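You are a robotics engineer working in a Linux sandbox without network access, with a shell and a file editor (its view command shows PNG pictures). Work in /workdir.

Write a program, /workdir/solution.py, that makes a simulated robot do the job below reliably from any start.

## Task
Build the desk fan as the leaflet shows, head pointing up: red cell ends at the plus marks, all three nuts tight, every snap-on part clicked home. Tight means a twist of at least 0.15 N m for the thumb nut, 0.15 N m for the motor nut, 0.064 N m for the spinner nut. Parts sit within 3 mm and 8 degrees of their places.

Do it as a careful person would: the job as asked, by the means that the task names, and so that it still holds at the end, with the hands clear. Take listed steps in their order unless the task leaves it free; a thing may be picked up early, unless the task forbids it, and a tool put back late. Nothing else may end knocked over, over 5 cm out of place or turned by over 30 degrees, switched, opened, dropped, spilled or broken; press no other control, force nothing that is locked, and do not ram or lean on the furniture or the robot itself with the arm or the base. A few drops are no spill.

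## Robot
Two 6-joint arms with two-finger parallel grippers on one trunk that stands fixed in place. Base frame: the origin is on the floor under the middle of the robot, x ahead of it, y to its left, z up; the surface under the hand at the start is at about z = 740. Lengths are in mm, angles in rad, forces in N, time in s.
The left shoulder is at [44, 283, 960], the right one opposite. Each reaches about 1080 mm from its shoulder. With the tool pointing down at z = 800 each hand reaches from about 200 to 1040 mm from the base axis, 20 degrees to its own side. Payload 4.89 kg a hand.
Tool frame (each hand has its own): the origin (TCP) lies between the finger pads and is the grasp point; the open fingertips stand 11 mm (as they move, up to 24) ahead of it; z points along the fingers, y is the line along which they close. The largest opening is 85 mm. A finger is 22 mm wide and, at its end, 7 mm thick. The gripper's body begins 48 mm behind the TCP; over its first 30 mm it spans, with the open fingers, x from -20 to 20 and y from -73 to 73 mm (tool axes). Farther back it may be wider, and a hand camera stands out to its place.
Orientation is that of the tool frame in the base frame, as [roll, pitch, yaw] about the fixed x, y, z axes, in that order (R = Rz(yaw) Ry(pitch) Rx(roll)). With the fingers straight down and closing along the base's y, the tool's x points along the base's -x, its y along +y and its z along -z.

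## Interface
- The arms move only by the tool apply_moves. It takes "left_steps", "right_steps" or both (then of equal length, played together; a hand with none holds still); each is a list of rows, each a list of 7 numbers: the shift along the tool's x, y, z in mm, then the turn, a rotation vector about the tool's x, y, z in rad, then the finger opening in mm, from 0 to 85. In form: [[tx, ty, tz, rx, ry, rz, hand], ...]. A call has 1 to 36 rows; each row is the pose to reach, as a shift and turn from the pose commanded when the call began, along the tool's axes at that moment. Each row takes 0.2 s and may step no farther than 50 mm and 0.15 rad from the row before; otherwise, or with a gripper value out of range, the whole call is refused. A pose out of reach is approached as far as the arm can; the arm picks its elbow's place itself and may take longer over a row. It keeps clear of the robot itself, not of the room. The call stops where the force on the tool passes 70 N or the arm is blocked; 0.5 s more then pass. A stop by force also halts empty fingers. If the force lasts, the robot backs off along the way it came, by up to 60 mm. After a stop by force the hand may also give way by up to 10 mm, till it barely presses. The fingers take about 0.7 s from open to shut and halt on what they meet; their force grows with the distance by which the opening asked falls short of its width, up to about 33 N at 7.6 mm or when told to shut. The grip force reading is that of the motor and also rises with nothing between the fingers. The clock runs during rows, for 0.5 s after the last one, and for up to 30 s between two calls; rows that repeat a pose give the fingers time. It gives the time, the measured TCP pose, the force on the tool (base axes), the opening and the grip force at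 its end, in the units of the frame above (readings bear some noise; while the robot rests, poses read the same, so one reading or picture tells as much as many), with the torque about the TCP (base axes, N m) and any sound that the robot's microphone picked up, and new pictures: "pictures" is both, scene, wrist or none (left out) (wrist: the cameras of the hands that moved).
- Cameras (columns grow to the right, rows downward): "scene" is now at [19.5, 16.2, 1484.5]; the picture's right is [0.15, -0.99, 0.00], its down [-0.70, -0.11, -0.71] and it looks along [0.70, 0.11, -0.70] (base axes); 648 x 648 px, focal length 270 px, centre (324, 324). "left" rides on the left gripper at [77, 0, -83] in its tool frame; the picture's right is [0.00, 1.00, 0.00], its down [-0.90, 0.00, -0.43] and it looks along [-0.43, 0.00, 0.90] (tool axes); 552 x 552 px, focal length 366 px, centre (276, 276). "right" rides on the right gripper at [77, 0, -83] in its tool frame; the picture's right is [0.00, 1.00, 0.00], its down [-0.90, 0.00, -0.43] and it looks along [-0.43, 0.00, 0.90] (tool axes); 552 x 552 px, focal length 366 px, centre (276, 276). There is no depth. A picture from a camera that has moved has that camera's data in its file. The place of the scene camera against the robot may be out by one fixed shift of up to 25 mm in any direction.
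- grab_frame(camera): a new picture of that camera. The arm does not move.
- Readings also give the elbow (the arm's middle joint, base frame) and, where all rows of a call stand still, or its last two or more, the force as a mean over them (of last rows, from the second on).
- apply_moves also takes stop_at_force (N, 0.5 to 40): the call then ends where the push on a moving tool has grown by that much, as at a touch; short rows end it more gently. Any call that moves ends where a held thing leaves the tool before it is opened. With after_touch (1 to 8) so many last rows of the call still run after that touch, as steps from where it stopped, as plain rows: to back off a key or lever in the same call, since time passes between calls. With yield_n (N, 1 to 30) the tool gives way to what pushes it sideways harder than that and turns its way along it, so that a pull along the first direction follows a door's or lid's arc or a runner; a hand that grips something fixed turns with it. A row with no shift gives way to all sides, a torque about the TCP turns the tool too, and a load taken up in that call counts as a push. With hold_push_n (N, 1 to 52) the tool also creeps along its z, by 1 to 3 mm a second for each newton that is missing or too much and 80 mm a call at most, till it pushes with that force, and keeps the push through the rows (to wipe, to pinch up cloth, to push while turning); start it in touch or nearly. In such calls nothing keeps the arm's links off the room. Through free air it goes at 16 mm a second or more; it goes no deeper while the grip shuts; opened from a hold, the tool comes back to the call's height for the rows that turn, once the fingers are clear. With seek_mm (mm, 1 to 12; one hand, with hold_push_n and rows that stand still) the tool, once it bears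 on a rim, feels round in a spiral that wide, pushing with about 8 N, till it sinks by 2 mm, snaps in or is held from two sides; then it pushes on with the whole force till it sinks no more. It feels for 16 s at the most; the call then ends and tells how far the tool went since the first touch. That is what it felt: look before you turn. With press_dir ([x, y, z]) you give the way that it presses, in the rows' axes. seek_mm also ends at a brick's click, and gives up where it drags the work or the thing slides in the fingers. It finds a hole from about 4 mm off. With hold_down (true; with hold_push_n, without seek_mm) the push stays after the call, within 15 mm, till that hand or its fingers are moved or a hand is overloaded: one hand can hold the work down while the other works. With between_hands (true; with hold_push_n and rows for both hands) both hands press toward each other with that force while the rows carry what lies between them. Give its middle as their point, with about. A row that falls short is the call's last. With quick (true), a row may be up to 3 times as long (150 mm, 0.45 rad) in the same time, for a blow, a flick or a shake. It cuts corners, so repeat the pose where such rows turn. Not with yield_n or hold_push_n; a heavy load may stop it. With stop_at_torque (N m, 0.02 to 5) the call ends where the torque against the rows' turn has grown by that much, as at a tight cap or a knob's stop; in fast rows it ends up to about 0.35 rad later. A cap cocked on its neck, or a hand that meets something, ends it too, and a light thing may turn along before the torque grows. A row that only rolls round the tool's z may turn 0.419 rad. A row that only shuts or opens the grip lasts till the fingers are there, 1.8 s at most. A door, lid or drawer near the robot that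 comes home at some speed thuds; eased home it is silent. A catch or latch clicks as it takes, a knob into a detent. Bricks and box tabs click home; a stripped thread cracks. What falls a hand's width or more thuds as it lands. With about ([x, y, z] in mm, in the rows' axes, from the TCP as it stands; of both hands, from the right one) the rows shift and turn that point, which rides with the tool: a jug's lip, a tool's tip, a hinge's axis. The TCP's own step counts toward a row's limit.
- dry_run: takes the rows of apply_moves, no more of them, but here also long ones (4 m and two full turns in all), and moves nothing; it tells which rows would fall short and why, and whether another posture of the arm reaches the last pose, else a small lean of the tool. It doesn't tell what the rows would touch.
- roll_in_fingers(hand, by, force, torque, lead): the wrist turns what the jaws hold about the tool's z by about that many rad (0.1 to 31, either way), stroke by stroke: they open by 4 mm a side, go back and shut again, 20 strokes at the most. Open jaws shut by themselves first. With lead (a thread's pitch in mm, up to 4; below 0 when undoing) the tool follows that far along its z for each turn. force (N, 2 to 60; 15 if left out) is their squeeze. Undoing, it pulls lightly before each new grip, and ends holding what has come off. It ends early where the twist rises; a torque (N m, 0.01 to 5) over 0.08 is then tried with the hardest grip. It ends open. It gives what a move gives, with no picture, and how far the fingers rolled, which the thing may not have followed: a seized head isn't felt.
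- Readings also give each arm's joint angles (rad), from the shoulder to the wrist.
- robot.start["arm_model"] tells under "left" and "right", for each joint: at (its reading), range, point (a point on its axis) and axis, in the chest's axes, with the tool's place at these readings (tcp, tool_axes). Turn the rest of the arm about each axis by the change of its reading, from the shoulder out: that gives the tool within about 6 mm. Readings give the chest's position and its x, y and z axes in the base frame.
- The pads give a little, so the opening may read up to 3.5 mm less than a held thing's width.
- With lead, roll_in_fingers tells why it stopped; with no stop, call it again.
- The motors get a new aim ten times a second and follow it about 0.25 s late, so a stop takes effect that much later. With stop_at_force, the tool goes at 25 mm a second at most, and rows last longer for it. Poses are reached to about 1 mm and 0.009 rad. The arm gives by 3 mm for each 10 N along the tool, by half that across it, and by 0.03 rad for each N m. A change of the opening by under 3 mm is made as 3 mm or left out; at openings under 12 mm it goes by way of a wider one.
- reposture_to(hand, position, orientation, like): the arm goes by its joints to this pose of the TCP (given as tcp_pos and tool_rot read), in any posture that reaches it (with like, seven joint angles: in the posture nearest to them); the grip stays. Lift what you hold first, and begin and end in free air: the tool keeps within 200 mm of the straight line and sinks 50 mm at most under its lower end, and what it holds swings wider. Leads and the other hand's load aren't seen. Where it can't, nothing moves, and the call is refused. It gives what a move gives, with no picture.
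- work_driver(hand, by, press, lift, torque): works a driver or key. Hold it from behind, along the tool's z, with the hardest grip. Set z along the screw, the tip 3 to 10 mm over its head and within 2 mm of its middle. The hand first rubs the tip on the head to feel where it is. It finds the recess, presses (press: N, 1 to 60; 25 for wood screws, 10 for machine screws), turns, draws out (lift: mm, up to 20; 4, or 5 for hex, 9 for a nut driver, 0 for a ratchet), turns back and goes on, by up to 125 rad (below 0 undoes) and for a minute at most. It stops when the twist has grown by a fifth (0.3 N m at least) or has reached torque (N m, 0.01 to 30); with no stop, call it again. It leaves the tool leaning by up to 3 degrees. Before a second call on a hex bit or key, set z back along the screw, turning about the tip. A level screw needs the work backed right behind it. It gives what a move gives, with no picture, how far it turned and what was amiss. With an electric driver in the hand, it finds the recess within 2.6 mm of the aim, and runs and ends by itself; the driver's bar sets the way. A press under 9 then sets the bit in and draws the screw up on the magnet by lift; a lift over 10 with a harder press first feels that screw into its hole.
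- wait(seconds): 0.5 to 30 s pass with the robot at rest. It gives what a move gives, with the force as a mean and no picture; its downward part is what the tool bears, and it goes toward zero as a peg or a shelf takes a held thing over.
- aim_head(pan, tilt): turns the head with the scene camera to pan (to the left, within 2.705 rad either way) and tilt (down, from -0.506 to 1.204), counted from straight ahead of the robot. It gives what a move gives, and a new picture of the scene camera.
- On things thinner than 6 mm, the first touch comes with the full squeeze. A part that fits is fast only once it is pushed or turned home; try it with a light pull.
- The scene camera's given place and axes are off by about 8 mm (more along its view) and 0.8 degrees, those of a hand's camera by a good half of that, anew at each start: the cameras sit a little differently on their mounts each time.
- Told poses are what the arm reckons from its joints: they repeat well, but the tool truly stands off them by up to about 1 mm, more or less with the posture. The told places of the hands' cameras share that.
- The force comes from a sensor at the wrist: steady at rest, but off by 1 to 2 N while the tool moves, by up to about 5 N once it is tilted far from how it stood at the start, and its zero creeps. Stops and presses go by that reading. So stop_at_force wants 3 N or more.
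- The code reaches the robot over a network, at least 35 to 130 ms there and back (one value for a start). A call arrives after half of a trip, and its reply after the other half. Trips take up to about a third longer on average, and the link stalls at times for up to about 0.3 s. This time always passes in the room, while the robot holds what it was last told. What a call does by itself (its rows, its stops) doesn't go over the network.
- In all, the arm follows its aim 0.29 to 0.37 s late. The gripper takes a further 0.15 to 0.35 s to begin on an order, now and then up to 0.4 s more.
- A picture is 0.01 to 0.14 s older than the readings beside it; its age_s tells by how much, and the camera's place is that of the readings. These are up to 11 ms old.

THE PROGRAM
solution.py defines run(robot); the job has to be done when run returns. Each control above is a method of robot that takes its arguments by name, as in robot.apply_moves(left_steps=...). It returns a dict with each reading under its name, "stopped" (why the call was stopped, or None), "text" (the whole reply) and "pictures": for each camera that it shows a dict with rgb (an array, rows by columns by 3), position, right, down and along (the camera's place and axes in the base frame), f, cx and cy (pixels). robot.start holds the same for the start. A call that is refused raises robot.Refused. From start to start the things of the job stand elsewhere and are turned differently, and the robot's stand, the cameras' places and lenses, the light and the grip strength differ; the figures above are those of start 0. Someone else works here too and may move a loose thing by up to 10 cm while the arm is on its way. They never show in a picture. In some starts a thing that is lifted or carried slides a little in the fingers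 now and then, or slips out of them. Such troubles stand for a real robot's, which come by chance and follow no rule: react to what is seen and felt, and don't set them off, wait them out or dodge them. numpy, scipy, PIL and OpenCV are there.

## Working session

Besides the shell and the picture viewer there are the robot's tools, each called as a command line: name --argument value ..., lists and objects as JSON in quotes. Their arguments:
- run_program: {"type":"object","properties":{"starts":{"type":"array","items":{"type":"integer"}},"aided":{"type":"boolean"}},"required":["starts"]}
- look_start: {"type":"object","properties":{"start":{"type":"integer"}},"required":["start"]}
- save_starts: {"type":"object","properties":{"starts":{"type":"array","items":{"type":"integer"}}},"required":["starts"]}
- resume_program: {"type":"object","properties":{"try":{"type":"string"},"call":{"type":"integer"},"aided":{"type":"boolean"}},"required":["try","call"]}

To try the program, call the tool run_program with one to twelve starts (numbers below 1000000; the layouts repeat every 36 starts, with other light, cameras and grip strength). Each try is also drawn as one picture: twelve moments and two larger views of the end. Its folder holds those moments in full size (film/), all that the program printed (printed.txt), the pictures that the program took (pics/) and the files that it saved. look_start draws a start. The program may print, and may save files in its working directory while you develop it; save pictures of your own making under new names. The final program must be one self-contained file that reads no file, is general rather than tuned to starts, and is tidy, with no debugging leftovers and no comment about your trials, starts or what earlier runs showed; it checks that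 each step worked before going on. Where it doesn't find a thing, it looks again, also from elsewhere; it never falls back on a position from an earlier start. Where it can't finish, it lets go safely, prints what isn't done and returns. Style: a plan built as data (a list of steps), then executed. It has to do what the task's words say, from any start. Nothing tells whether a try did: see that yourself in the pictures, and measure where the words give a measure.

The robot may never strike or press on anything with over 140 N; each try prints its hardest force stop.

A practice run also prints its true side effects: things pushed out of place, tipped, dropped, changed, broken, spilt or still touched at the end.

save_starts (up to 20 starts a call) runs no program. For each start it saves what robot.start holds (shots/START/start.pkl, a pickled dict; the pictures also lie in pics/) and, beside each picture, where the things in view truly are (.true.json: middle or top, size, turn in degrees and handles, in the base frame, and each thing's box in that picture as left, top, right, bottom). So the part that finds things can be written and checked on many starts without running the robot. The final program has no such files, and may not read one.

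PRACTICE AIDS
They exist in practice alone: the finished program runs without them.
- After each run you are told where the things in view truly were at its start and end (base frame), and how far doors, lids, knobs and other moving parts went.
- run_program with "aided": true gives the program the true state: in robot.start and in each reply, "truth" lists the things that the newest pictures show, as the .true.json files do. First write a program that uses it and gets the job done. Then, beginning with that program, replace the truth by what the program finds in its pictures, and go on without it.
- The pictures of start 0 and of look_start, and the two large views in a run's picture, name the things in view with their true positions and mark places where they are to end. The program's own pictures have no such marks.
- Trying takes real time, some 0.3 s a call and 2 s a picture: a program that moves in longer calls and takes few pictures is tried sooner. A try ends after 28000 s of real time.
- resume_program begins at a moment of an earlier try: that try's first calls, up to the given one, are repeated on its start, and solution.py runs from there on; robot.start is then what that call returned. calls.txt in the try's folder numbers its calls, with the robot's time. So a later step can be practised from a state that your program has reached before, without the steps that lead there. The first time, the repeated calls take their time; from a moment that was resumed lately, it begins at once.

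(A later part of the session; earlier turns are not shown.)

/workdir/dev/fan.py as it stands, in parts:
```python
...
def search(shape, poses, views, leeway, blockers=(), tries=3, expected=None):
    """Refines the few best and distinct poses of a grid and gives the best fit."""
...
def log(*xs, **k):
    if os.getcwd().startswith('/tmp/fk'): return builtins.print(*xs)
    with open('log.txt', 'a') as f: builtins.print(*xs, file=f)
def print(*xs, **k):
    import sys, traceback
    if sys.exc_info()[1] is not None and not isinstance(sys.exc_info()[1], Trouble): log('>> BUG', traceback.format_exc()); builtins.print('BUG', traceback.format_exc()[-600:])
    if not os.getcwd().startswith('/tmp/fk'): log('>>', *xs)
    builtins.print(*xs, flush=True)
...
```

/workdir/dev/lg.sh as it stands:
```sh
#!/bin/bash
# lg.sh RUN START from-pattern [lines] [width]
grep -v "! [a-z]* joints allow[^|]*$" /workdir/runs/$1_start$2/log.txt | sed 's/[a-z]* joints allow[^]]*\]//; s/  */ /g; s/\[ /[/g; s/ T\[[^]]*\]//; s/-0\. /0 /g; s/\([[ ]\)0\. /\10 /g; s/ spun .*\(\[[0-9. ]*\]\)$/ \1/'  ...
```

```bash
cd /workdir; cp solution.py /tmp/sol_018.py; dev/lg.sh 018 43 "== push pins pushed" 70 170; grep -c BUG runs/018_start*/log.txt
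```

```text
== push pins pushed home @751 t=1660 cpu=224 mem=277 10:09
 [751] check push pin (0.3,0.6,1.4 y0.0 t0.8) 0.94 134 0.93 
 [751] check push pin (0.6,-0.4,1.7 y-0.0 t0.4) 0.93 126 0.93 
 [752] presser left (585.8,130.1,914.2 y171.4 t159.9) 58.51
 [753] presser right (752.2,108.0,914.2 y-128.6 t170.3) 58.51
 [754] presser left (585.8,130.1,914.2 y171.4 t159.9) 58.51
 [755] presser right (752.2,108.0,914.2 y-128.6 t170.3) 58.51
 [757] touch [0.06 0.01 -1.05] F[-0.1 -1.5 3.5]
 [758] touch [0.2 -0.07 2.81] F[0.6 -1.4 2. ]
 [759] press 7 left [0.36 0.21 -0.75] F[-1.3 -0.8 6.5]
 [760] press 7 right [0.4 0.13 2.31] F[-0.3 -1.8 5.7]
 [761] press 14 left [0.76 0.01 -1.35] F[-2.9 0 12.8]
 [762] ! heard: snap
 [762] press 14 right [1.1 -0.07 0.61] F[-0.7 -2.4 12.3]
 [763] press 20 left [1.06 0.01 -0.95] F[-4.1 0.2 19.2]
 [764] ! heard: snap
 [764] press 20 right [1.4 0.33 -0.89] F[1. -3. 19.9]
 [781] fan base(667.6,119.2,740.8 y-97.9 t0.0) [0.31 0.35 -0.1 ] r[0 0 0.2] s0.70/1197 [1.25 1.21]
 [781] check push pin (-0.2,0.8,-0.1 y-0.0 t0.2) 0.95 127 0.94 
 [781] check push pin (-0.1,-0.2,0.4 y-0.0 t0.8) 0.94 126 0.94 
== hub plug @781 t=1731 cpu=228 mem=277 10:11
 [788] fan base(667.9,119.6,740.7 y-97.7 t0.0) [-0.66 0.4 0.19] r[0 0 -0.] s0.75/1318 [1.42 1.41]
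 [788] take right hub plug(849.1,-7.3,740.3 y-0.0 t0.0) cost 4.7 taking 1.8 lean 10 w 38.2
 [797] gripped 37.70 off [-0.25 0 0.58] open 0.95 F[-0.4 -0.6 0.9]
 [798] grip hub plug [0.07 0.14 0.02] r[0 0.1 0 ] s0.84/144 
 [800] ! heard: thud | stopped in row 5 (right hand): the held thing left the tool; the commanded pose is now the measured one
>> hub plug: the hub plug slipped out of the fingers.
 [808] finds 1.07(845.0,-56.9,739.5 y4.1 t0.2) 0.52(848.5,-58.0,761.6 y-51.8 t163.8) 0.49(841.1,-59.1,761.5 y-165.2 t158.0) 0.48(842.2,-53.2,761.3 y48.8 t157.2)
 [814] made out hub plug(844.9,-57.0,740.7 y1.4 t0.2) 1.01 False 
== hub plug @815 t=1803 cpu=238 mem=333 10:12
 [821] fan base(667.3,120.0,740.9 y-97.8 t0.0) [-0.13 0.01 -0.1 ] r[0 0 -0.1] s0.74/1308 [1.41 1.4 ]
 [821] take right hub plug(844.9,-56.9,740.5 y1.4 t0.0) cost 4.2 taking 0.9 lean 0 w 38.2
 [830] gripped 37.70 off [0.27 0 0.32] open 0.95 F[-0.8 -1.7 2.5]
 [831] grip hub plug [-0.13 0.42 -0.03] r[0 0 -0.] s0.88/143 
 [834] load hub plug [-0.23 -0.12 -0.1 ] r[0 0.2 0 ] s0.79/134 | wide [-0.23 -0.12 -0.1 ] r[0 0.2 0 ] s0.79/134 
 [836] load hub plug [-0.02 0.18 -0.16] r[0 0 0.] s0.86/134 | wide [-0.02 0.18 -0.16] r[0 0 0.] s0.86/134 
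 [836] seat base(667.2,120.0,740.8 y-97.8 t0.0) [0.23 0.03 0.09] r[0 0 0.1] s0.78/329
>> hub plug: the hub plug slipped out of the fingers.
 [846] finds 0.89(667.0,118.7,900.5 y-147.6 t0.3) 0.52(672.9,117.1,901.1 y-52.2 t30.2) 0.35(655.1,122.1,909.9 y65.2 t26.4) 0.34(661.1,122.6,920.1 y-41.9 t143.8)
 [852] made out hub plug(667.0,118.8,900.7 y-116.1 t0.2) 0.85 True 
 [860] fan base(667.4,120.0,740.8 y-97.7 t0.0) [0.58 -0.23 -0.1 ] r[0 0 -0.] s0.70/1065 [1.36 1.35]
 [860] take left hub plug(667.0,118.8,900.7 y-116.1 t0.2) cost 3.7 taking 2.4 lean 0 w 38.2
 [869] gripped 37.70 off [0.58 0 -0.65] open 1.89 F[0.6 -0.9 1.7]
 [870] grip hub plug [-0.19 0.22 0.42] r[0.1 0.1 0 ] s0.81/133 
 [873] load hub plug [-0.06 -0.45 -0.09] r[0 0 -0.] s0.85/120 | wide [-0.06 -0.43 -0.1 ] r[-0.1 0 0 ] s0.86/120 
 [875] load hub plug [0.02 0.3 0.14] r[0 0 0.] s0.90/121 | wide [0.02 0.3 0.14] r[0 0 0.] s0.90/121 
 [878] set down hub plug(530.1,-9.7,740.5 y-116.2 t0.5)
 [884] made out hub plug(529.7,-9.6,740.4 y-130.5 t0.4) 0.87 False 
== hub plug @885 t=1943 cpu=263 mem=333 10:14
 [892] fan base(668.0,119.8,740.7 y-97.7 t0.0) [-1.2 0.19 0.03] r[0 0 -0.] s0.67/1310 [1.19 1.18]
 [892] take right hub plug(529.8,-9.5,740.3 y-130.5 t0.0) cost 4.2 taking 0.9 lean 0 w 38.2
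 [901] gripped 38.00 off [0 0. 0.16] open 0.95 F[-1.1 -1.1 0.3]
 [902] grip hub plug [-0.29 0.06 0.02] r[-0.1 0.1 0 ] s0.88/143 
 [905] load hub plug [-0.18 0.18 -0.33] r[0 0.1 0 ] s0.86/137 | wide [-0.18 0.18 -0.33] r[0 0.1 0 ] s0.86/137 
 [907] load hub plug [-0.07 0.27 0.03] r[0 0 -0.] s0.83/135 | wide [-0.11 0.29 0.09] r[0 0 -0.] s0.84/135 
 [907] seat base(666.8,120.0,740.8 y-97.7 t0.0) [0.25 -0.06 0.05] r[0 0 -0.2] s0.68/333
 [909] touch [-0.08 -0.2 1.44] F[-1. -1.3 1.2]
 [910] press 12 [0.22 0.1 1.24] F[-1.5 -1.4 11.4]
 [911] ! heard: snap
 [911] press 20 [0.62 0.2 0.14] F[-3.8 -3.2 20.6]
 [920] fan base(667.0,119.9,740.8 y-97.9 t0.0) [0.49 -0.26 0.03] r[0 0. -0.1] s0.75/1079 [1.48 1.47]
 [920] check hub plug (0.1,-0.2,0.6 y-0.2 t0.3) 0.81 470 0.81 
== pivot caps still home @920 t=2011 cpu=268 mem=333 10:15
 [920] check pivot cap (0.5,0.2,0.0 y0.3 t2.1) 0.89 125 0.89 TRUE[0.8 0 -0.4] z864 t0
 [920] check pivot cap (0.3,0.2,-0.5 y0.3 t1.7) 0.76 153 0.76 TRUE[1.3 -0.5 0.1] z864 t0
>> The fan is built.
runs/018_start40/log.txt:0
runs/018_start41/log.txt:0
runs/018_start42/log.txt:0
runs/018_start43/log.txt:0
runs/018_start44/log.txt:0
runs/018_start45/log.txt:0
runs/018_start46/log.txt:0
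runs/018_start47/log.txt:0
runs/018_start84/log.txt:0
runs/018_start85/log.txt:0
runs/018_start86/log.txt:0
runs/018_start91/log.txt:0
```

View /workdir/runs/018_start43/film.png

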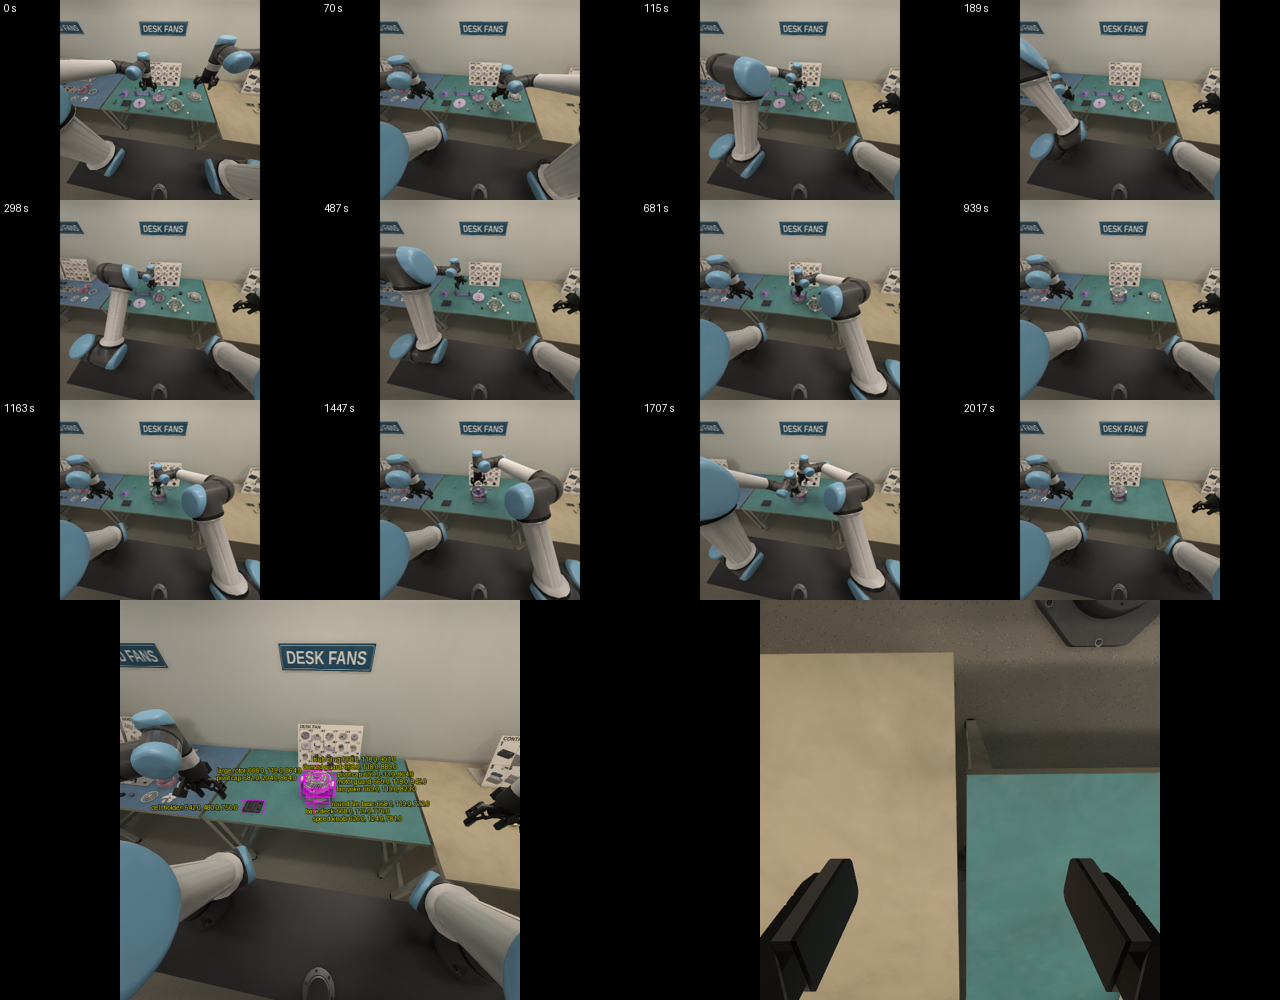

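```bash
cd /workdir; dev/lg.sh 018 86 "== deck" 45 170; echo; dev/lg.sh 018 46 "== speed board" 45 170; echo;  dev/lg.sh 018 42 "== hub plug" 25 170
```

```text
== deck @165 t=347 cpu=47 mem=287 09:36
 [165] take left deck(658.5,221.9,740.0 y-93.6 t0.1) cost 2.3 taking 1.0 lean 0 w 43.8
 [174] gripped 44.00 off [-1.11 0 -0.5 ] open 0.95 F[0.2 0.6 1. ]
 [175] grip deck [-0.17 0.16 -0.22] r[0.2 -0.1 -0.8] s0.76/173 TRUE[-0.2 -0.1 -1.7] t0/0 y-1
 [177] ! stopped in row 5 (left hand): the held thing left the tool; the commanded pose is now the measured one
>> deck: the deck slipped out of the fingers.
 [185] finds 1.10(664.7,228.0,739.9 y-94.3 t0.1) 0.93(664.7,228.0,740.0 y-47.0 t0.1) 0.91(664.8,228.0,739.5 y-174.0 t0.1) 0.55(664.5,226.0,762.5 y-59.1 t177.8)
 [191] made out deck(664.8,227.8,740.1 y-94.3 t0.1) 1.05 False TRUE[0.2 -0.8 1.9] z750 t0
== deck @192 t=415 cpu=64 mem=459 09:38
 [198] fan base(733.1,28.7,740.3 y-90.1 t0.0) [0.07 0.09 -0.11] r[0 0. -0.] s0.82/2333 [1.62 1.62]
 [198] take left deck(664.8,227.8,740.1 y-94.3 t0.1) cost 2.3 taking 1.0 lean 0 w 43.8
 [207] gripped 44.00 off [-0.33 0 -0.08] open 0.95 F[-0.1 0.3 0.8]
 [208] grip deck [0.02 0.11 -0.14] r[0.2 0.1 -0.7] s0.74/174 TRUE[-0.9 -0.3 -1.6] t0/0 y-0
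 [210] ! heard: thud | stopped in row 5 (left hand): the held thing left the tool; the commanded pose is now the measured one
>> deck: the deck slipped out of the fingers.
 [218] finds 1.09(664.4,227.1,739.8 y-94.0 t0.0) 0.91(664.4,227.1,739.3 y-47.4 t0.2) 0.89(664.4,227.1,739.3 y10.3 t0.1) 0.88(664.4,227.1,739.4 y-141.1 t0.1)
 [224] made out deck(664.5,226.9,740.0 y-93.9 t0.1) 1.06 False TRUE[0.5 -0.9 2. ] z750 t0
== deck @225 t=486 cpu=77 mem=464 09:39
 [231] fan base(733.2,28.7,740.2 y-90.1 t0.0) [-0.02 0.02 0.12] r[0 0 -0.] s0.81/2327 [1.62 1.62]
 [231] take left deck(664.5,226.9,740.0 y-93.9 t0.1) cost 2.3 taking 1.0 lean 0 w 43.8
 [240] gripped 44.00 off [0.24 0 -0.53] open 0.95 F[0.8 0.9 0.1]
 [241] grip deck [0.08 0.1 -0.31] r[0.1 0.2 -0.2] s0.78/173 TRUE[-0.4 -0.5 -1.7] t0/0 y-0
 [244] load deck [0.32 -0.08 0.05] r[0 0 -0.] s0.90/168 | wide [0.32 -0.08 0.05] r[0 0 -0.] s0.90/168 TRUE[-0.5 -0.2 -1.9] t0/0 y-1
 [246] load deck [-0.39 -0.04 0.27] r[0 -0.1 -0.1] s0.92/168 | wide [-0.39 -0.04 0.27] r[0 -0.1 -0.1] s0.92/168 TRUE[-1.1 -0.3 -1.5] t0/0 y-0
 [246] seat base(733.1,28.8,740.3 y-90.2 t0.0) [0.14 0.02 0 ] r[0 0 -0.] s0.96/25
 [248] touch [-0.34 -0.25 1.2 ] F[0.7 0.9 1.6]
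 [249] press 12 [0.06 -0.35 1. ] F[-1.3 2.2 11.1]
 [250] press 20 [0.16 -0.35 0.9 ] F[-1.6 3.4 20.1]
 [251] ! heard: snap
 [251] press 27 [-0.04 0.05 -0.2 ] F[-6.1 4. 26.7]
 [260] fan base(733.1,28.8,740.3 y-90.2 t0.0) [-0.62 -0.21 0.15] r[0 0. -0.] s0.72/327 [1.66 1.64]
 [260] check deck (-0.1,-0.1,0.0 y-0.3 t0.1) 0.81 560 0.60 TRUE[0.5 -0.6 1.9] z776 t0
== speed knob @260 t=555 cpu=82 mem=464 09:41
 [260] take left speed knob(874.8,221.5,740.0 y82.9 t0.0) cost 4.0 taking 0.9 lean 0 w 24
 [269] gripped 23.60 off [-0.31 0 0.2 ] open 0.95 F[0.3 1. 0.4]
 [270] grip speed knob [-0.17 0.17 -0.7 ] r[0 -0.1 -0.2] s0.95/78 TRUE[0 -0.4 0.1] t0/0 y0
 [274] load speed knob [-0.2 -0.17 -0.36] r[0 0.1 -0.5] s0.80/77 | wide [-0.38 -0.31 -0.08] r[0 0.2 -3.7] s0.88/74 TRUE[-0.1 -0.1 0.6] t0/0 y4
 [276] load speed knob [-0.05 0.03 0.25] r[0 0. -0.5] s0.88/77 | wide [-0.05 0.03 0.25] r[0 0. -0.5] s0.88/77 TRUE[0.3 -0.4 0.4] t0/0 y3
 [276] seat base(732.5,28.6,740.5 y-90.2 t0.0) [0.41 -0.08 0.16] r[0 0 0.] s0.82/192
 [278] touch [-0.05 -0.23 6.25] F[0.6 0.6 -0.1]
 [279] wiggle 0 [0.15 0.27 0.85] F[-1. 0.9 5.3]
 [280] press 12 [0.15 0.07 0.65] F[-3.7 2.2 13.4]
 [281] ! heard: snap
 [281] press 20 [-0.05 0.07 -0.35] F[-7.1 0.9 19.7]
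 [290] fan base(732.9,28.5,740.6 y-90.2 t0.0) [-0.06 0.32 -0.02] r[0 0. 0.] s0.81/761 [0.81 0.68]

== speed board @170 t=338 cpu=50 mem=317 09:35
 [170] take left speed board(954.4,285.7,739.7 y146.3 t0.0) cost 4.0 taking 2.7 lean 10 w 6
 [179] gripped 6.10 off [-0.16 0 0.41] open 1.82 F[-0.1 -0.2 1.1]
 [180] grip speed board [0.24 -0.12 -0.15] r[0 0.2 0.1] s0.64/28 TRUE[0.1 -0.2 -0.1] t0/0 y-0
 [183] load speed board [-0.22 0.64 0.61] r[0 -0.2 0.1] s0.87/25 | wide [-0.61 0.7 1.33] r[0 0 0.] s0.99/25 TRUE[-0.5 0.6 -0.1] t0/0 y-1
>> The speed board has slid in the fingers.
 [185] load speed board [0.07 -0.33 -0.56] r[0 0.1 0.1] s0.77/26 | wide [0.13 -0.47 -0.66] r[0 0 0.2] s0.85/26 TRUE[0 -0.9 -1.4] t0/0 y-1
 [185] seat base(809.4,20.5,740.2 y-92.0 t0.0) [0.21 0.05 0.02] r[0 0. -0.] s0.63/210
 [187] touch [-0.08 0.77 2.76] F[-0.4 0 0.7]
 [188] wiggle 0 [0.12 0.67 2.66] F[-1.6 0.2 4.5]
 [189] wiggle 0.80 [0.62 -0.03 2.86] F[-0.2 -1. 4.6]
 [190] wiggle 1.50 [0.62 0.17 2.76] F[0.9 -1.2 5.1]
 [191] wiggle 2.30 [1.72 0.07 2.46] F[3.4 -0.7 4.8]
 [192] press 12 [1.62 0.07 2.36] F[2. -1.2 12.5]
 [193] press 20 [1.62 0.17 2.16] F[-0.2 -0.4 20. ]
 [194] press 27 [1.42 0.17 1.66] F[0.7 0.3 27.4]
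 [195] press 34 [1.42 0.17 1.56] F[-1.6 1.4 35. ]
>> speed board: the speed board does not click home.
 [198] load speed board [-0.09 0.22 -0.07] r[0 0 0.1] s0.32/25 | wide [-0.76 -0.08 0.3 ] r[-1.7 -0.3 10.3] s0.88/25 TRUE[-0.1 -0.2 -1.7] t2/0 y-10
>> The speed board has slid in the fingers.
 [200] load speed board [-0.2 0.24 -0.31] r[0 -0.2 0.4] s0.70/25 | wide [-0.2 0.24 -0.31] r[0 -0.2 0.4] s0.70/25 TRUE[0.7 -0.3 -2.5] t1/0 y0
 [203] set down speed board(820.7,390.5,738.6 y-78.8 t0.2)
== speed board @203 t=412 cpu=53 mem=317 09:37
 [209] fan base(809.6,20.5,740.2 y-92.0 t0.0) [-0.55 0.27 0.05] r[0 0 -0.4] s0.64/2017 [1.26 1.29]
 [209] take left speed board(820.7,390.5,740.0 y-78.8 t0.0) cost 2.3 taking 0.9 lean 0 w 6
 [218] gripped 6.10 off [-0.13 0 0.31] open 0.95 F[-0.1 -0.1 0.4]
 [219] grip speed board [0.17 0.22 -0.13] r[0 0.1 -0.2] s0.71/36 TRUE[-0.4 0 -1.3] t0/0 y0
 [222] load speed board [-0.65 -0.15 -0.19] r[0 -0.1 0.1] s0.84/32 | wide [-0.65 -0.15 -0.19] r[0 -0.1 0.1] s0.84/32 TRUE[-0.3 -0.6 -0.8] t0/0 y0
 [224] load speed board [0 -0.03 0.62] r[0 0.1 0 ] s0.87/31 | wide [0 -0.03 0.62] r[0 0.1 0 ] s0.87/31 TRUE[0.4 -0.3 -1.2] t0/0 y0
 [224] seat base(809.1,20.8,740.3 y-92.5 t0.0) [0 0.1 -0.04] r[0 0 -0.] s0.64/231
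 [226] touch [-0.46 -0.17 -0.54] F[-0.5 0.2 1. ]
 [227] press 12 [0.54 -0.47 -0.64] F[-1.7 0.7 11.6]
 [228] ! heard: snap
 [228] press 20 [0.14 -0.27 -1.84] F[-3. 2.4 19.1]
 [237] fan base(809.1,20.9,740.3 y-92.5 t0.0) [-0.75 -0.16 0.01] r[0 0 -0.1] s0.63/2015 [1.25 1.24]
 [237] check speed board (-0.0,0.1,-0.1 y0.7 t0.3) 0.74 328 0.63 TRUE[0.5 0.2 0.1] z768 t0
== deck @237 t=478 cpu=56 mem=317 09:39
 [237] take left deck(654.6,247.9,740.2 y80.1 t0.1) cost 2.5 taking 1.0 lean 0 w 43.8
 [246] gripped 44.10 off [-0.14 0 -0.43] open 0.95 F[0 -0.6 0.7]
 [247] grip deck [0.18 0.21 -0.4 ] r[0.1 0.2 0.2] s0.71/138 TRUE[-0.9 -0.3 -1.6] t0/0 y0
 [251] load deck [-0.24 -0.44 -0.02] r[0 0 -0.2] s0.87/128 | wide [-0.24 -0.43 0 ] r[0 0 -0.3] s0.88/128 TRUE[-0.2 -0.3 -2.1] t0/0 y0
 [253] load deck [0.08 0.01 0.02] r[0 0 0.] s0.87/128 | wide [0.08 0.01 0.02] r[0 0 0.] s0.87/128 TRUE[-0.2 -0.1 -1.5] t0/0 y-0
 [253] seat base(808.3,20.8,740.3 y-92.6 t0.0) [0.2 0.03 -0.02] r[0 0. -0.] s0.55/11
 [255] touch [0.2 -0.21 2.14] F[0.4 -0.5 1.4]
 [256] press 12 [0.6 -0.31 1.94] F[-1.3 0 11.1]

== hub plug @784 t=1698 cpu=120 mem=272 10:08
 [784] take left hub plug(921.4,172.9,740.8 y0.0 t0.0) cost 4.9 taking 2.0 lean 10 w 38.2
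 [793] gripped 38.00 off [-0.25 0 0.04] open 1.15 F[0.1 0.2 0 ]
 [794] grip hub plug [-0.12 0.09 0.56] r[0 0 -0.] s0.88/146 TRUE[0.3 0.6 0.9] t0/0 y-5
 [796] ! heard: thud | stopped in row 6 (left hand): the held thing left the tool; the commanded pose is now the measured one
>> hub plug: the hub plug slipped out of the fingers.
 [804] finds 1.06(914.4,154.4,739.4 y-134.9 t0.8) 0.48(910.6,157.9,762.1 y-171.1 t156.8) 0.48(912.2,151.1,762.2 y167.7 t162.0)
 [810] made out hub plug(914.7,154.4,740.2 y-49.1 t0.3) 1.05 False 
== hub plug @811 t=1755 cpu=130 mem=309 10:09
 [817] fan base(772.0,129.2,739.8 y-98.3 t0.0) [0.09 0.02 0.12] r[0 0. -0.] s0.83/1299 [1.64 1.66]
 [817] take left hub plug(914.8,154.3,740.1 y-49.1 t0.0) cost 5.8 taking 2.9 lean 20 w 38.2
 [827] gripped 37.60 off [0.66 0 -0.21] open 1.19 F[-0.1 1.2 -0.2]
 [828] grip hub plug [-0.55 0.11 0.9 ] r[0 0.1 0 ] s0.89/139 TRUE[0.7 -0.3 -0.7] t0/0 y-29
 [829] ! stopped in row 5 (left hand): the held thing left the tool; the commanded pose is now the measured one
>> hub plug: the hub plug slipped out of the fingers.
 [837] finds 1.08(920.4,144.1,739.1 y-88.3 t1.1) 0.49(922.0,141.3,761.6 y-93.7 t167.1) 0.47(922.1,146.0,762.0 y77.9 t168.9)
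 [843] made out hub plug(920.6,144.1,740.2 y-114.0 t1.2) 1.07 False 
== hub plug @844 t=1828 cpu=141 mem=309 10:10
 [850] fan base(772.1,129.2,739.9 y-98.4 t0.0) [-0.14 0.03 -0.05] r[0 0. -0.] s0.82/1290 [1.64 1.64]
 [850] take left hub plug(920.8,143.8,740.1 y-114.0 t0.0) cost 5.9 taking 2.5 lean 0 w 38.2
 [859] gripped 37.20 off [0.26 0 0.31] open 2.53 F[-0.7 0.6 -0.3]
 [860] grip hub plug [-0.3 0.13 0.61] r[0 0.2 0 ] s0.86/141 TRUE[0.7 -0.2 -0.7] t0/0 y33
 [863] load hub plug [-0.05 -0.11 0.19] r[0 0.1 0 ] s0.87/126 | wide [-0.11 -0.12 0.27] r[0 0.1 0 ] s0.87/126 
 [865] load hub plug [-0.06 -0.07 -0.4 ] r[0 0 0.] s0.84/126 | wide [-0.1 -0.05 -0.31] r[0 0.1 0 ] s0.86/126 
 [865] seat base(772.0,129.2,739.8 y-98.4 t0.0) [0.24 -0.3 0 ] r[0 0. 0.1] s0.76/326
```

```bash
cd /workdir; python3 - <<'E'
import glob,re,collections
S=collections.defaultdict(lambda:[0,0])
for d in sorted(glob.glob('runs/01[4578]_start*')):
    try: L=open(d+'/log.txt').read().split('\n')
    except: continue
    ev=[];cur=None;k=0
    for l in L:
        m=re.search(r'take (\w+) ([a-z ]+)\(.*lean (\d+)',l)
        if m: cur=(m[2],int(m[3])); 
        if ' gripped ' in l and cur: S[cur[0]][0]+=1; k+=1; w=l.split('gripped')[1].split()[0]
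        if 'slipped out' in l and l.startswith('>>') and cur: S[cur[0]][1]+=1; ev.append(f'{k}:DROP {cur[0]} L{cur[1]}')
        if 'met something on its way down' in l and l.startswith('>> motor:'): ev.append(f'{k}:DROP motor')
        if 'has slid' in l: ev.append(f'{k}:s {cur[0].split()[-1]}')
    print(d[5:],k,'; '.join(ev))
print(dict(S))
E
sed -n '/^def plug_shape/,/^def /p' src/b_shapes.py
```

```text
014_start1 14 11:s cap; 11:s cap
014_start10 21 3:s cell; 14:s motor
014_start11 18 2:DROP cell L0; 12:s cap
014_start12 22 
014_start13 13 6:s deck; 8:DROP pivot cap L30; 11:s guard; 12:DROP pivot cap L0
014_start14 6 6:DROP speed knob L0
014_start15 21 
014_start16 21 2:DROP cell L0
014_start17 5 
014_start18 25 
014_start8 5 5:DROP deck L0
014_start9 20 
015_start0 18 
015_start1 20 3:DROP cell L0
015_start11 20 3:s cell; 5:DROP deck L0; 6:s deck
015_start17 20 
015_start18 18 3:DROP cell L0
015_start19 21 
015_start2 19 
015_start3 19 
015_start4 18 
015_start5 19 3:s cell
015_start6 20 
015_start7 19 3:s cell
017_start36 22 4:s board; 11:s cap
017_start37 23 12:DROP motor; 18:DROP push pin L0
017_start38 19 
017_start39 19 
017_start48 22 3:s cell
017_start49 24 2:s cell; 3:DROP cell L0; 10:DROP thumb nut L0; 12:s guard; 13:DROP pivot cap L0; 18:DROP rotor L0
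017_start50 20 2:s cell; 4:s board; 10:s cap; 12:DROP motor
017_start51 20 
017_start52 19 3:s cell
017_start53 21 
017_start54 23 
017_start55 0 
018_start40 21 
018_start41 19 9:s guard
018_start42 22 20:DROP hub plug L10; 21:DROP hub plug L20
018_start43 22 2:s cell; 9:s guard; 15:s nut; 19:DROP hub plug L10; 20:DROP hub plug L0
018_start44 20 4:s board
018_start45 20 
018_start46 24 2:DROP cell L0; 3:s cell; 5:s board; 5:s board; 19:s rotor
018_start47 19 
018_start84 21 11:s guard; 13:s cap
018_start85 22 2:s cell; 2:s cell; 12:DROP pivot cap L0
018_start86 21 4:s board; 5:DROP deck L0; 6:DROP deck L0; 16:s rotor
018_start91 22 
{'ballast': [48, 0], 'cell': [102, 6], 'speed board': [51, 0], 'deck': [51, 4], 'speed knob': [50, 1], 'yoke': [40, 0], 'thumb nut': [47, 1], 'motor guard': [44, 0], 'pivot cap': [110, 4], 'motor nut': [59, 0], 'motor': [48, 0], 'rotor': [42, 1], 'spinner nut': [43, 0], 'domed guard': [41, 0], 'push pin': [85, 1], 'hub plug': [46, 4]}
def plug_shape():
    s = Shape().tube(0, 19.1, 8.5, 15.2).tube(0, 17.6, 8.5, 16.8).tube(0, 15, 0, 8.5)
    s.circle(11.1, 16.8, n=32).circle(17.6, 16.8).circle(19.1, 15.2).circle(19.1, 8.55)
    return s.outline(19.1, 8.5, 15.2, n=3).circle(14.9, 0.5)


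def tray_shape():
```

```bash
cd /workdir; python3 - <<'E'
import glob,re,collections
for kind in ('hub plug','deck'):
  for d in sorted(glob.glob('runs/01[4578]_start*')):
    try: L=open(d+'/log.txt').read().split('\n')
    except: continue
    out=None
    for l in L:
        m=re.search(r'take (\w+) ([a-z ]+)\(.*lean (\d+)',l)
        if m:
            if out: print(*out)
            out=[d[5:],m[1][0],'L'+m[3]] if m[2]==kind else None
        if out:
            if ' gripped ' in l and len(out)==3: out.append(re.sub(r'\s+',' ',l.split('gripped')[1].split('open')[0]))
            if f' grip {kind}' in l: out.append('g'+re.sub(r'\s+',' ',re.search(r'\[[^\]]*\]',l.split(kind)[1])[0])+re.sub(r'\s+',' ',(re.search(r'TRUE\[[^\]]*\]',l) or [''])[0]))
            if f' load {kind}' in l: out.append('l'+re.search(r'\[[^\]]*\]',l.split(kind)[1])[0].strip('[]').split()[-1])
            if 'slipped' in l: out.append('DROP')
    if out: print(*out)
  print()
E
```

```text
014_start10 r L10  37.60 off [-0.46 -0. 0.12]  g[ 0.21 -0.28 0.07] l-0.22
014_start12 r L0  38.00 off [-0.06 0. -0.21]  g[-0.07 0.1 0.64] l-0.89
014_start15 r L20  37.60 off [ 0.01 -0. -0.27]  g[-0.03 0.13 0.17] l0.09
014_start16 r L0  37.30 off [0.41 0. 0.68]  g[-0.15 -0.01 0.19] l0.04
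014_start18 r L10  37.60 off [0.26 0. 0.05]  g[-0.13 0.51 0.1 ] l0.12
014_start9 l L10  37.60 off [ 0.22 -0. 0.08]  g[ 0.28 -0.19 0.15] l-0.44
015_start0 l L20  37.60 off [-0.3 0. 0.16]  g[-0.16 -0.03 0.05]TRUE[ 0.3 -1.6 -0.7]
015_start1 l L0  37.60 off [0.46 0. 0.5 ]  g[-0.15 0.02 0.55]TRUE[ 0.1 -0.2 -0.5]
015_start11 r L0  37.30 off [-0.17 -0. -0.38]  g[-0.1 -0.13 0.03]TRUE[-0.9 0.3 -0.9]
015_start17 r L20  37.40 off [0.01 0. 0.01]  g[0.13 0.2 0.25]TRUE[ 0. 0.2 -1.2]
015_start18 r L10  37.60 off [-0.28 0. -0.02]  g[-0.1 0.29 0.32]TRUE[-0.4 -0.2 -0.4]
015_start19 r L39  37.20 off [ 0.01 -0. 0.23]  g[-0.57 -0.15 -0.12]TRUE[ 0.1 0.5 -0.2]
015_start2 r L0  38.00 off [ 0.69 -0. -0.18]  g[0.26 0.23 0.25]TRUE[-0.1 -0.1 -0.2]
015_start3 r L0  37.10 off [ 0.25 -0. 0.58]  g[-0.03 0.05 0.26]TRUE[ 0.3 -0.9 -0.4]
015_start4 l L0  38.00 off [-0.2 -0. -0.24]  g[-0.31 0.09 0.46]TRUE[-0.1 -0.5 -0.2]
015_start5 l L10  37.60 off [ 0.74 -0. 0.05]  g[-0.33 0.03 0.11]TRUE[ 0.2 -0.1 -0.6]
015_start6 l L0  38.10 off [ 0.14 -0. -0.03]  g[0. 0.09 0.15]TRUE[-0.1 0.3 -0.3]
015_start7 r L0  37.60 off [-0.48 0. -0.38]  g[-0.01 0.25 0.12]TRUE[ 0.3 0.1 -0.4]
017_start36 l L20  37.70 off [-0.32 0. -0.26]  g[-0.3 0.06 0.24] l-0.17
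017_start37 l L0  37.40 off [-0.21 0. 0.12]  g[ 0.05 -0.05 0.41] l-0.28
017_start38 r L0  38.10 off [-0.31 -0. 0.26]  g[ 0.15 -0.05 0.18] l-0.14
017_start39 r L10  38.10 off [-0.6 -0. -0.58]  g[-0.16 0.17 -0.85] l0.43
017_start48 r L0  38.10 off [ 0.34 -0. -0.28]  g[-0. 0.06 0.23] l-0.46
017_start49 r L10  37.20 off [-0.03 -0. -0.37]  g[0.08 0.38 0.1 ] l0.45
017_start50 r L10  38.00 off [-0.28 -0. -0.36]  g[0.1 0.22 0.16] l-0.24
017_start51 r L20  37.50 off [-0.21 0. -0.24]  g[0.17 0.16 0.39] l0.09
017_start52 r L0  37.40 off [ 0.01 -0. 0.55]  g[-0.58 -0.38 -0.21] l0.38
017_start53 r L20  37.60 off [-0.07 -0. -0.11]  g[ 0.11 0.68 -0.1 ] l-0.09
017_start54 r L10  37.70 off [-0.26 -0. -0.19]  g[-0.12 -0.19 0.21] l0.54
018_start40 l L0  38.10 off [-0.05 0. 0.35]  g[-0.46 0.14 0.39] l0.13 l-0.02
018_start41 l L10  37.50 off [-0.27 -0. 0.34]  g[-0.08 0.04 -0.05] l0.06 l-0.1
018_start42 l L10  38.00 off [-0.25 -0. 0.04]  g[-0.12 0.09 0.56]TRUE[0.3 0.6 0.9] DROP
018_start42 l L20  37.60 off [ 0.66 0. -0.21]  g[-0.55 0.11 0.9 ]TRUE[ 0.7 -0.3 -0.7] DROP
018_start42 l L0  37.20 off [ 0.26 -0. 0.31]  g[-0.3 0.13 0.61]TRUE[ 0.7 -0.2 -0.7] l0.19 l-0.4
018_start43 r L10  37.70 off [-0.25 0. 0.58]  g[0.07 0.14 0.02] DROP
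018_start43 r L0  37.70 off [0.27 0. 0.32]  g[-0.13 0.42 -0.03] l-0.1 l-0.16 DROP
018_start43 l L0  37.70 off [ 0.58 0. -0.65]  g[-0.19 0.22 0.42] l-0.09 l0.14
018_start43 r L0  38.00 off [0. 0. 0.16]  g[-0.29 0.06 0.02] l-0.33 l0.03
018_start44 r L39  37.60 off [ 0.17 -0. -0.73]  g[-0.45 -0.04 -0. ] l0.15 l-0.26
018_start45 l L10  37.80 off [ 0.89 0. -0.06]  g[-0.27 0.16 0.51] l0.35 l-0.03
018_start46 r L10  37.60 off [-0.68 -0. 0.09]  g[0.24 0.11 0.4 ] l-0.08 l0.17
018_start47 r L0  37.20 off [-0.44 0. -0.07]  g[-0.06 0.48 0.01] l-0.29 l0.11
018_start84 r L0  37.60 off [ 0.37 -0. -0.1 ]  g[-0.16 -0.43 0.19] l0.09 l-0.09
018_start85 r L10  38.00 off [0.14 0. 0.18]  g[ 0.03 -0.25 0.01] l0.22 l0.28
018_start86 r L10  38.00 off [ 0.06 -0. 0.28]  g[-0.23 -0.01 0.09] l0.08 l-0.63
018_start91 r L39  37.10 off [-0.3 0. 0.65]  g[-0.62 -0.32 -0.13] l0.07 l0.23

014_start1 l L0  44.10 off [0.63 0. 0.32]  g[0.02 0.19 0.27]TRUE[ 0.1 -0. -2.9] l0.26
014_start10 l L0  44.00 off [0.35 0. 0.26]  g[ 0.61 0.05 -0.2 ]TRUE[-1.4 0.2 -1.8] l-0.14
014_start11 r L0  44.00 off [-0.37 -0. -0.23]  g[ 0.54 0.66 -0.15]TRUE[-1. -1.1 -2.5] l0.55 l0.43
014_start12 l L0  44.10 off [-0.1 -0. 0.43]  g[ 0.29 -0. -0.23]TRUE[ 0.1 -0.3 -1.5] l0.18
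014_start13 r L0  42.30 off [-0.63 0. -0.12]  g[ 0.2 -0.4 0.65]TRUE[ 0. 1. -2.8] l-1.26
014_start14 l L0  42.50 off [-0.31 0. 0.88]  g[-0.27 0. 0.21]TRUE[ 1. 0.3 -2.3] l-0.21
014_start15 l L0  42.40 off [-0.26 -0. 0.35]  g[ 0.21 0.14 -0.19]TRUE[ 0.1 0.3 -3. ] l-0.05
014_start16 r L0  0.00 off [ 0.19 0. -0.37] 
014_start16 r L0
014_start16 r L0  42.40 off [-0.18 0. -0.41]  g[ 0.1 0.1 -0.39]TRUE[-0.1 -0.2 -1.9] l0.15
014_start17 l L0  42.50 off [-0.09 -0. 0.06]  g[ 0.28 -0.31 -0.24]TRUE[ 0.2 0. -2.3] l0.16
014_start18 l L0  42.50 off [ 0.7 0. -0.19]  g[ 0.25 -0.02 -0.31]TRUE[ 0.6 -0.5 -1. ] l0.16
014_start8 l L0  42.40 off [-0.35 0. -0.18]  g[ 0.12 -0.19 0.05]TRUE[ 0.2 -0.5 -0.7] DROP
014_start9 l L0  42.50 off [ 0.04 -0. 0.02]  g[ 0.3 -0.06 -0.35]TRUE[ 0.1 0.5 -2.2] l-0.14
015_start0 l L0  42.30 off [-0.5 0. 0.11]  g[ 0.23 -0.13 -0.18]TRUE[-0.7 -0.2 -2.3]
015_start1 l L0  44.10 off [ 0.28 0. -0.32]  g[-0.2 -0.07 0.36]TRUE[ 0.7 -0. -2.7] l-0.03
015_start11 r L0  44.00 off [ 0.16 0. -0.41]  g[ 0.25 0.6 -0.24]TRUE[-0.5 -0.9 -2.4] DROP
015_start11 r L0  44.00 off [0.31 0. 0.28]  g[ 0.19 0.61 -0.36]TRUE[-0.3 -0.4 -2.5] l-0.11
015_start17 l L0  42.50 off [-0.42 0. -0.11]  g[-0.16 0.09 0.58]TRUE[-0.3 0.6 -3.3] l0.1
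015_start18 l L0  43.90 off [ 0.3 -0. 0.65]  g[ 0.32 -0.1 -0.36]TRUE[ 0.7 -0.2 -1.4] l0.08
015_start19 l L0  42.40 off [-0.07 -0. -0.29]  g[ 0.29 -0.08 -0.18]TRUE[-0.6 -0.3 -2.1] l-0.42
015_start2 r L0  44.10 off [-0.09 0. -0.54]  g[0.62 0.35 0.88]TRUE[-0.4 -0.2 -2.1]
015_start3 l L0  43.90 off [-0.19 0. -0.63]  g[-0.06 0.06 0.68]TRUE[ 0.8 -0.2 -3.1]
015_start4 l L0  0.00 off [-0.25 0. 0.37] 
015_start5 l L0  44.00 off [ 0.17 -0. -0.14]  g[ 0.56 0.2 -0.08]TRUE[-1. -0.3 -2.3]
015_start6 l L0  42.30 off [ 0.46 -0. 0.19]  g[-0.12 0.21 0.28]TRUE[ 0.4 0. -2.3] l0.18
015_start7 l L0  42.50 off [-0.03 -0. 0.01]  g[ 0.2 -0.44 0.02]TRUE[-0.4 0.1 -2.1] l0.22
017_start36 l L0  44.00 off [0.39 0. 0.29]  g[ 0.22 -0.01 -0.52]TRUE[-0.6 0.3 -1.9] l0.13
017_start37 l L0  43.90 off [-0.27 0. -0.45]  g[ 0.12 -0.34 -0.28]TRUE[ 0. 0.9 -1.8] l-0.32
017_start38 r L0  43.90 off [ 0.01 -0. -0.27]  g[ 0.3 -0.19 0.33]TRUE[-1.1 0.2 -1.4] l0.07
017_start39 l L0  44.00 off [ 0.73 0. -0.75]  g[ 0.01 -0.18 0.17]TRUE[-0.4 0.1 -2.1] l0.05
017_start48 r L0  44.00 off [0.12 0. 0.45]  g[-0.07 0.11 0.3 ]TRUE[ 0.2 0.1 -2.3] l-0.23
017_start49 r L0  43.90 off [ 0.42 0. -0.12]  g[ 0.19 0.23 -0.04]TRUE[-1.2 -0.9 -1.3] l0.61
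017_start50 l L0  42.40 off [-0.37 -0. -0.34]  g[0.32 0.69 0.12]TRUE[ 0.3 -1.7 -2.6] l-0.02
017_start51 l L0  42.50 off [ 0.25 -0. -0.37]  g[-0. -0.23 0.44]TRUE[ 0.1 0.2 -2.1] l0.09
017_start52 r L0  42.50 off [-0.67 0. 0.11]  g[ 0.33 0.02 -0.38]TRUE[-1.2 -0.2 -2.8] l-0.13
017_start53 l L0  42.40 off [ 0.49 0. -0.46]  g[ 0.26 0.01 -0.11]TRUE[ 0.4 -0.3 -1.6] l0.17
017_start54 l L0  44.00 off [-0.11 -0. 0.32]  g[ 0.24 0.24 -0.49]TRUE[ 0. -0.1 -1.9] l-0.28
018_start40 l L0  44.00 off [-0.69 0. -0.45]  g[ 0.44 -0.08 -0.05]TRUE[ 0.3 -0.1 -1.5] l-0.41 l0.34
018_start41 l L0  44.10 off [-0.17 -0. -0.53]  g[ 0.38 -0.11 0.02]TRUE[-1. 0.4 -2.2] l-0.54 l0.09
018_start42 l L0  42.40 off [-0.56 0. 0.07]  g[ 0.13 0.28 -0.21]TRUE[ 0. -0.3 -2. ] l-0.01 l0.13
018_start43 l L0  42.30 off [-0.2 -0. -0.62]  g[ 0.11 0.06 -0.1 ]TRUE[ 0.4 0.4 -1.7] l0. l0.36
018_start44 l L0  44.00 off [ 0.01 -0. -0.36]  g[ 0.27 -0.19 -0.11]TRUE[-0.1 -0.1 -3.3] l-0.02 l0.16
018_start45 l L0  42.20 off [ 0.34 -0. -0.18]  g[ 0.17 -0.18 -0.07]TRUE[ 0.5 0.2 -2.1] l-0.09 l0.3
018_start46 l L0  44.10 off [-0.14 0. -0.43]  g[ 0.18 0.21 -0.4 ]TRUE[-0.9 -0.3 -1.6] l-0.02 l0.02
018_start47 r L0  44.00 off [0.12 0. 0.28]  g[ 0.22 -0.2 -0.62]TRUE[ 0.8 -0.3 -2. ] l-0.07 l0.05
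018_start84 l L0  43.90 off [ 0.14 0. -0.25]  g[0.05 0.07 0.09]TRUE[-0.1 -0.2 -1.8] l-0.14 l-0.08
018_start85 r L0  42.50 off [-0.48 0. 0.49]  g[-0. -0.1 -0.11]TRUE[ 0.6 -1.1 -3.6] l-0.06 l0.27
018_start86 l L0  44.00 off [-1.11 -0. -0.5 ]  g[-0.17 0.16 -0.22]TRUE[-0.2 -0.1 -1.7] DROP
018_start86 l L0  44.00 off [-0.33 0. -0.08]  g[ 0.02 0.11 -0.14]TRUE[-0.9 -0.3 -1.6] DROP
018_start86 l L0  44.00 off [ 0.24 0. -0.53]  g[ 0.08 0.1 -0.31]TRUE[-0.4 -0.5 -1.7] l0.05 l0.27
018_start91 l L0  42.50 off [-0.23 0. 0.03]  g[ 0.28 -0.38 -0.11]TRUE[ 0.3 0.2 -1.8] l0.3 l-0.18
```

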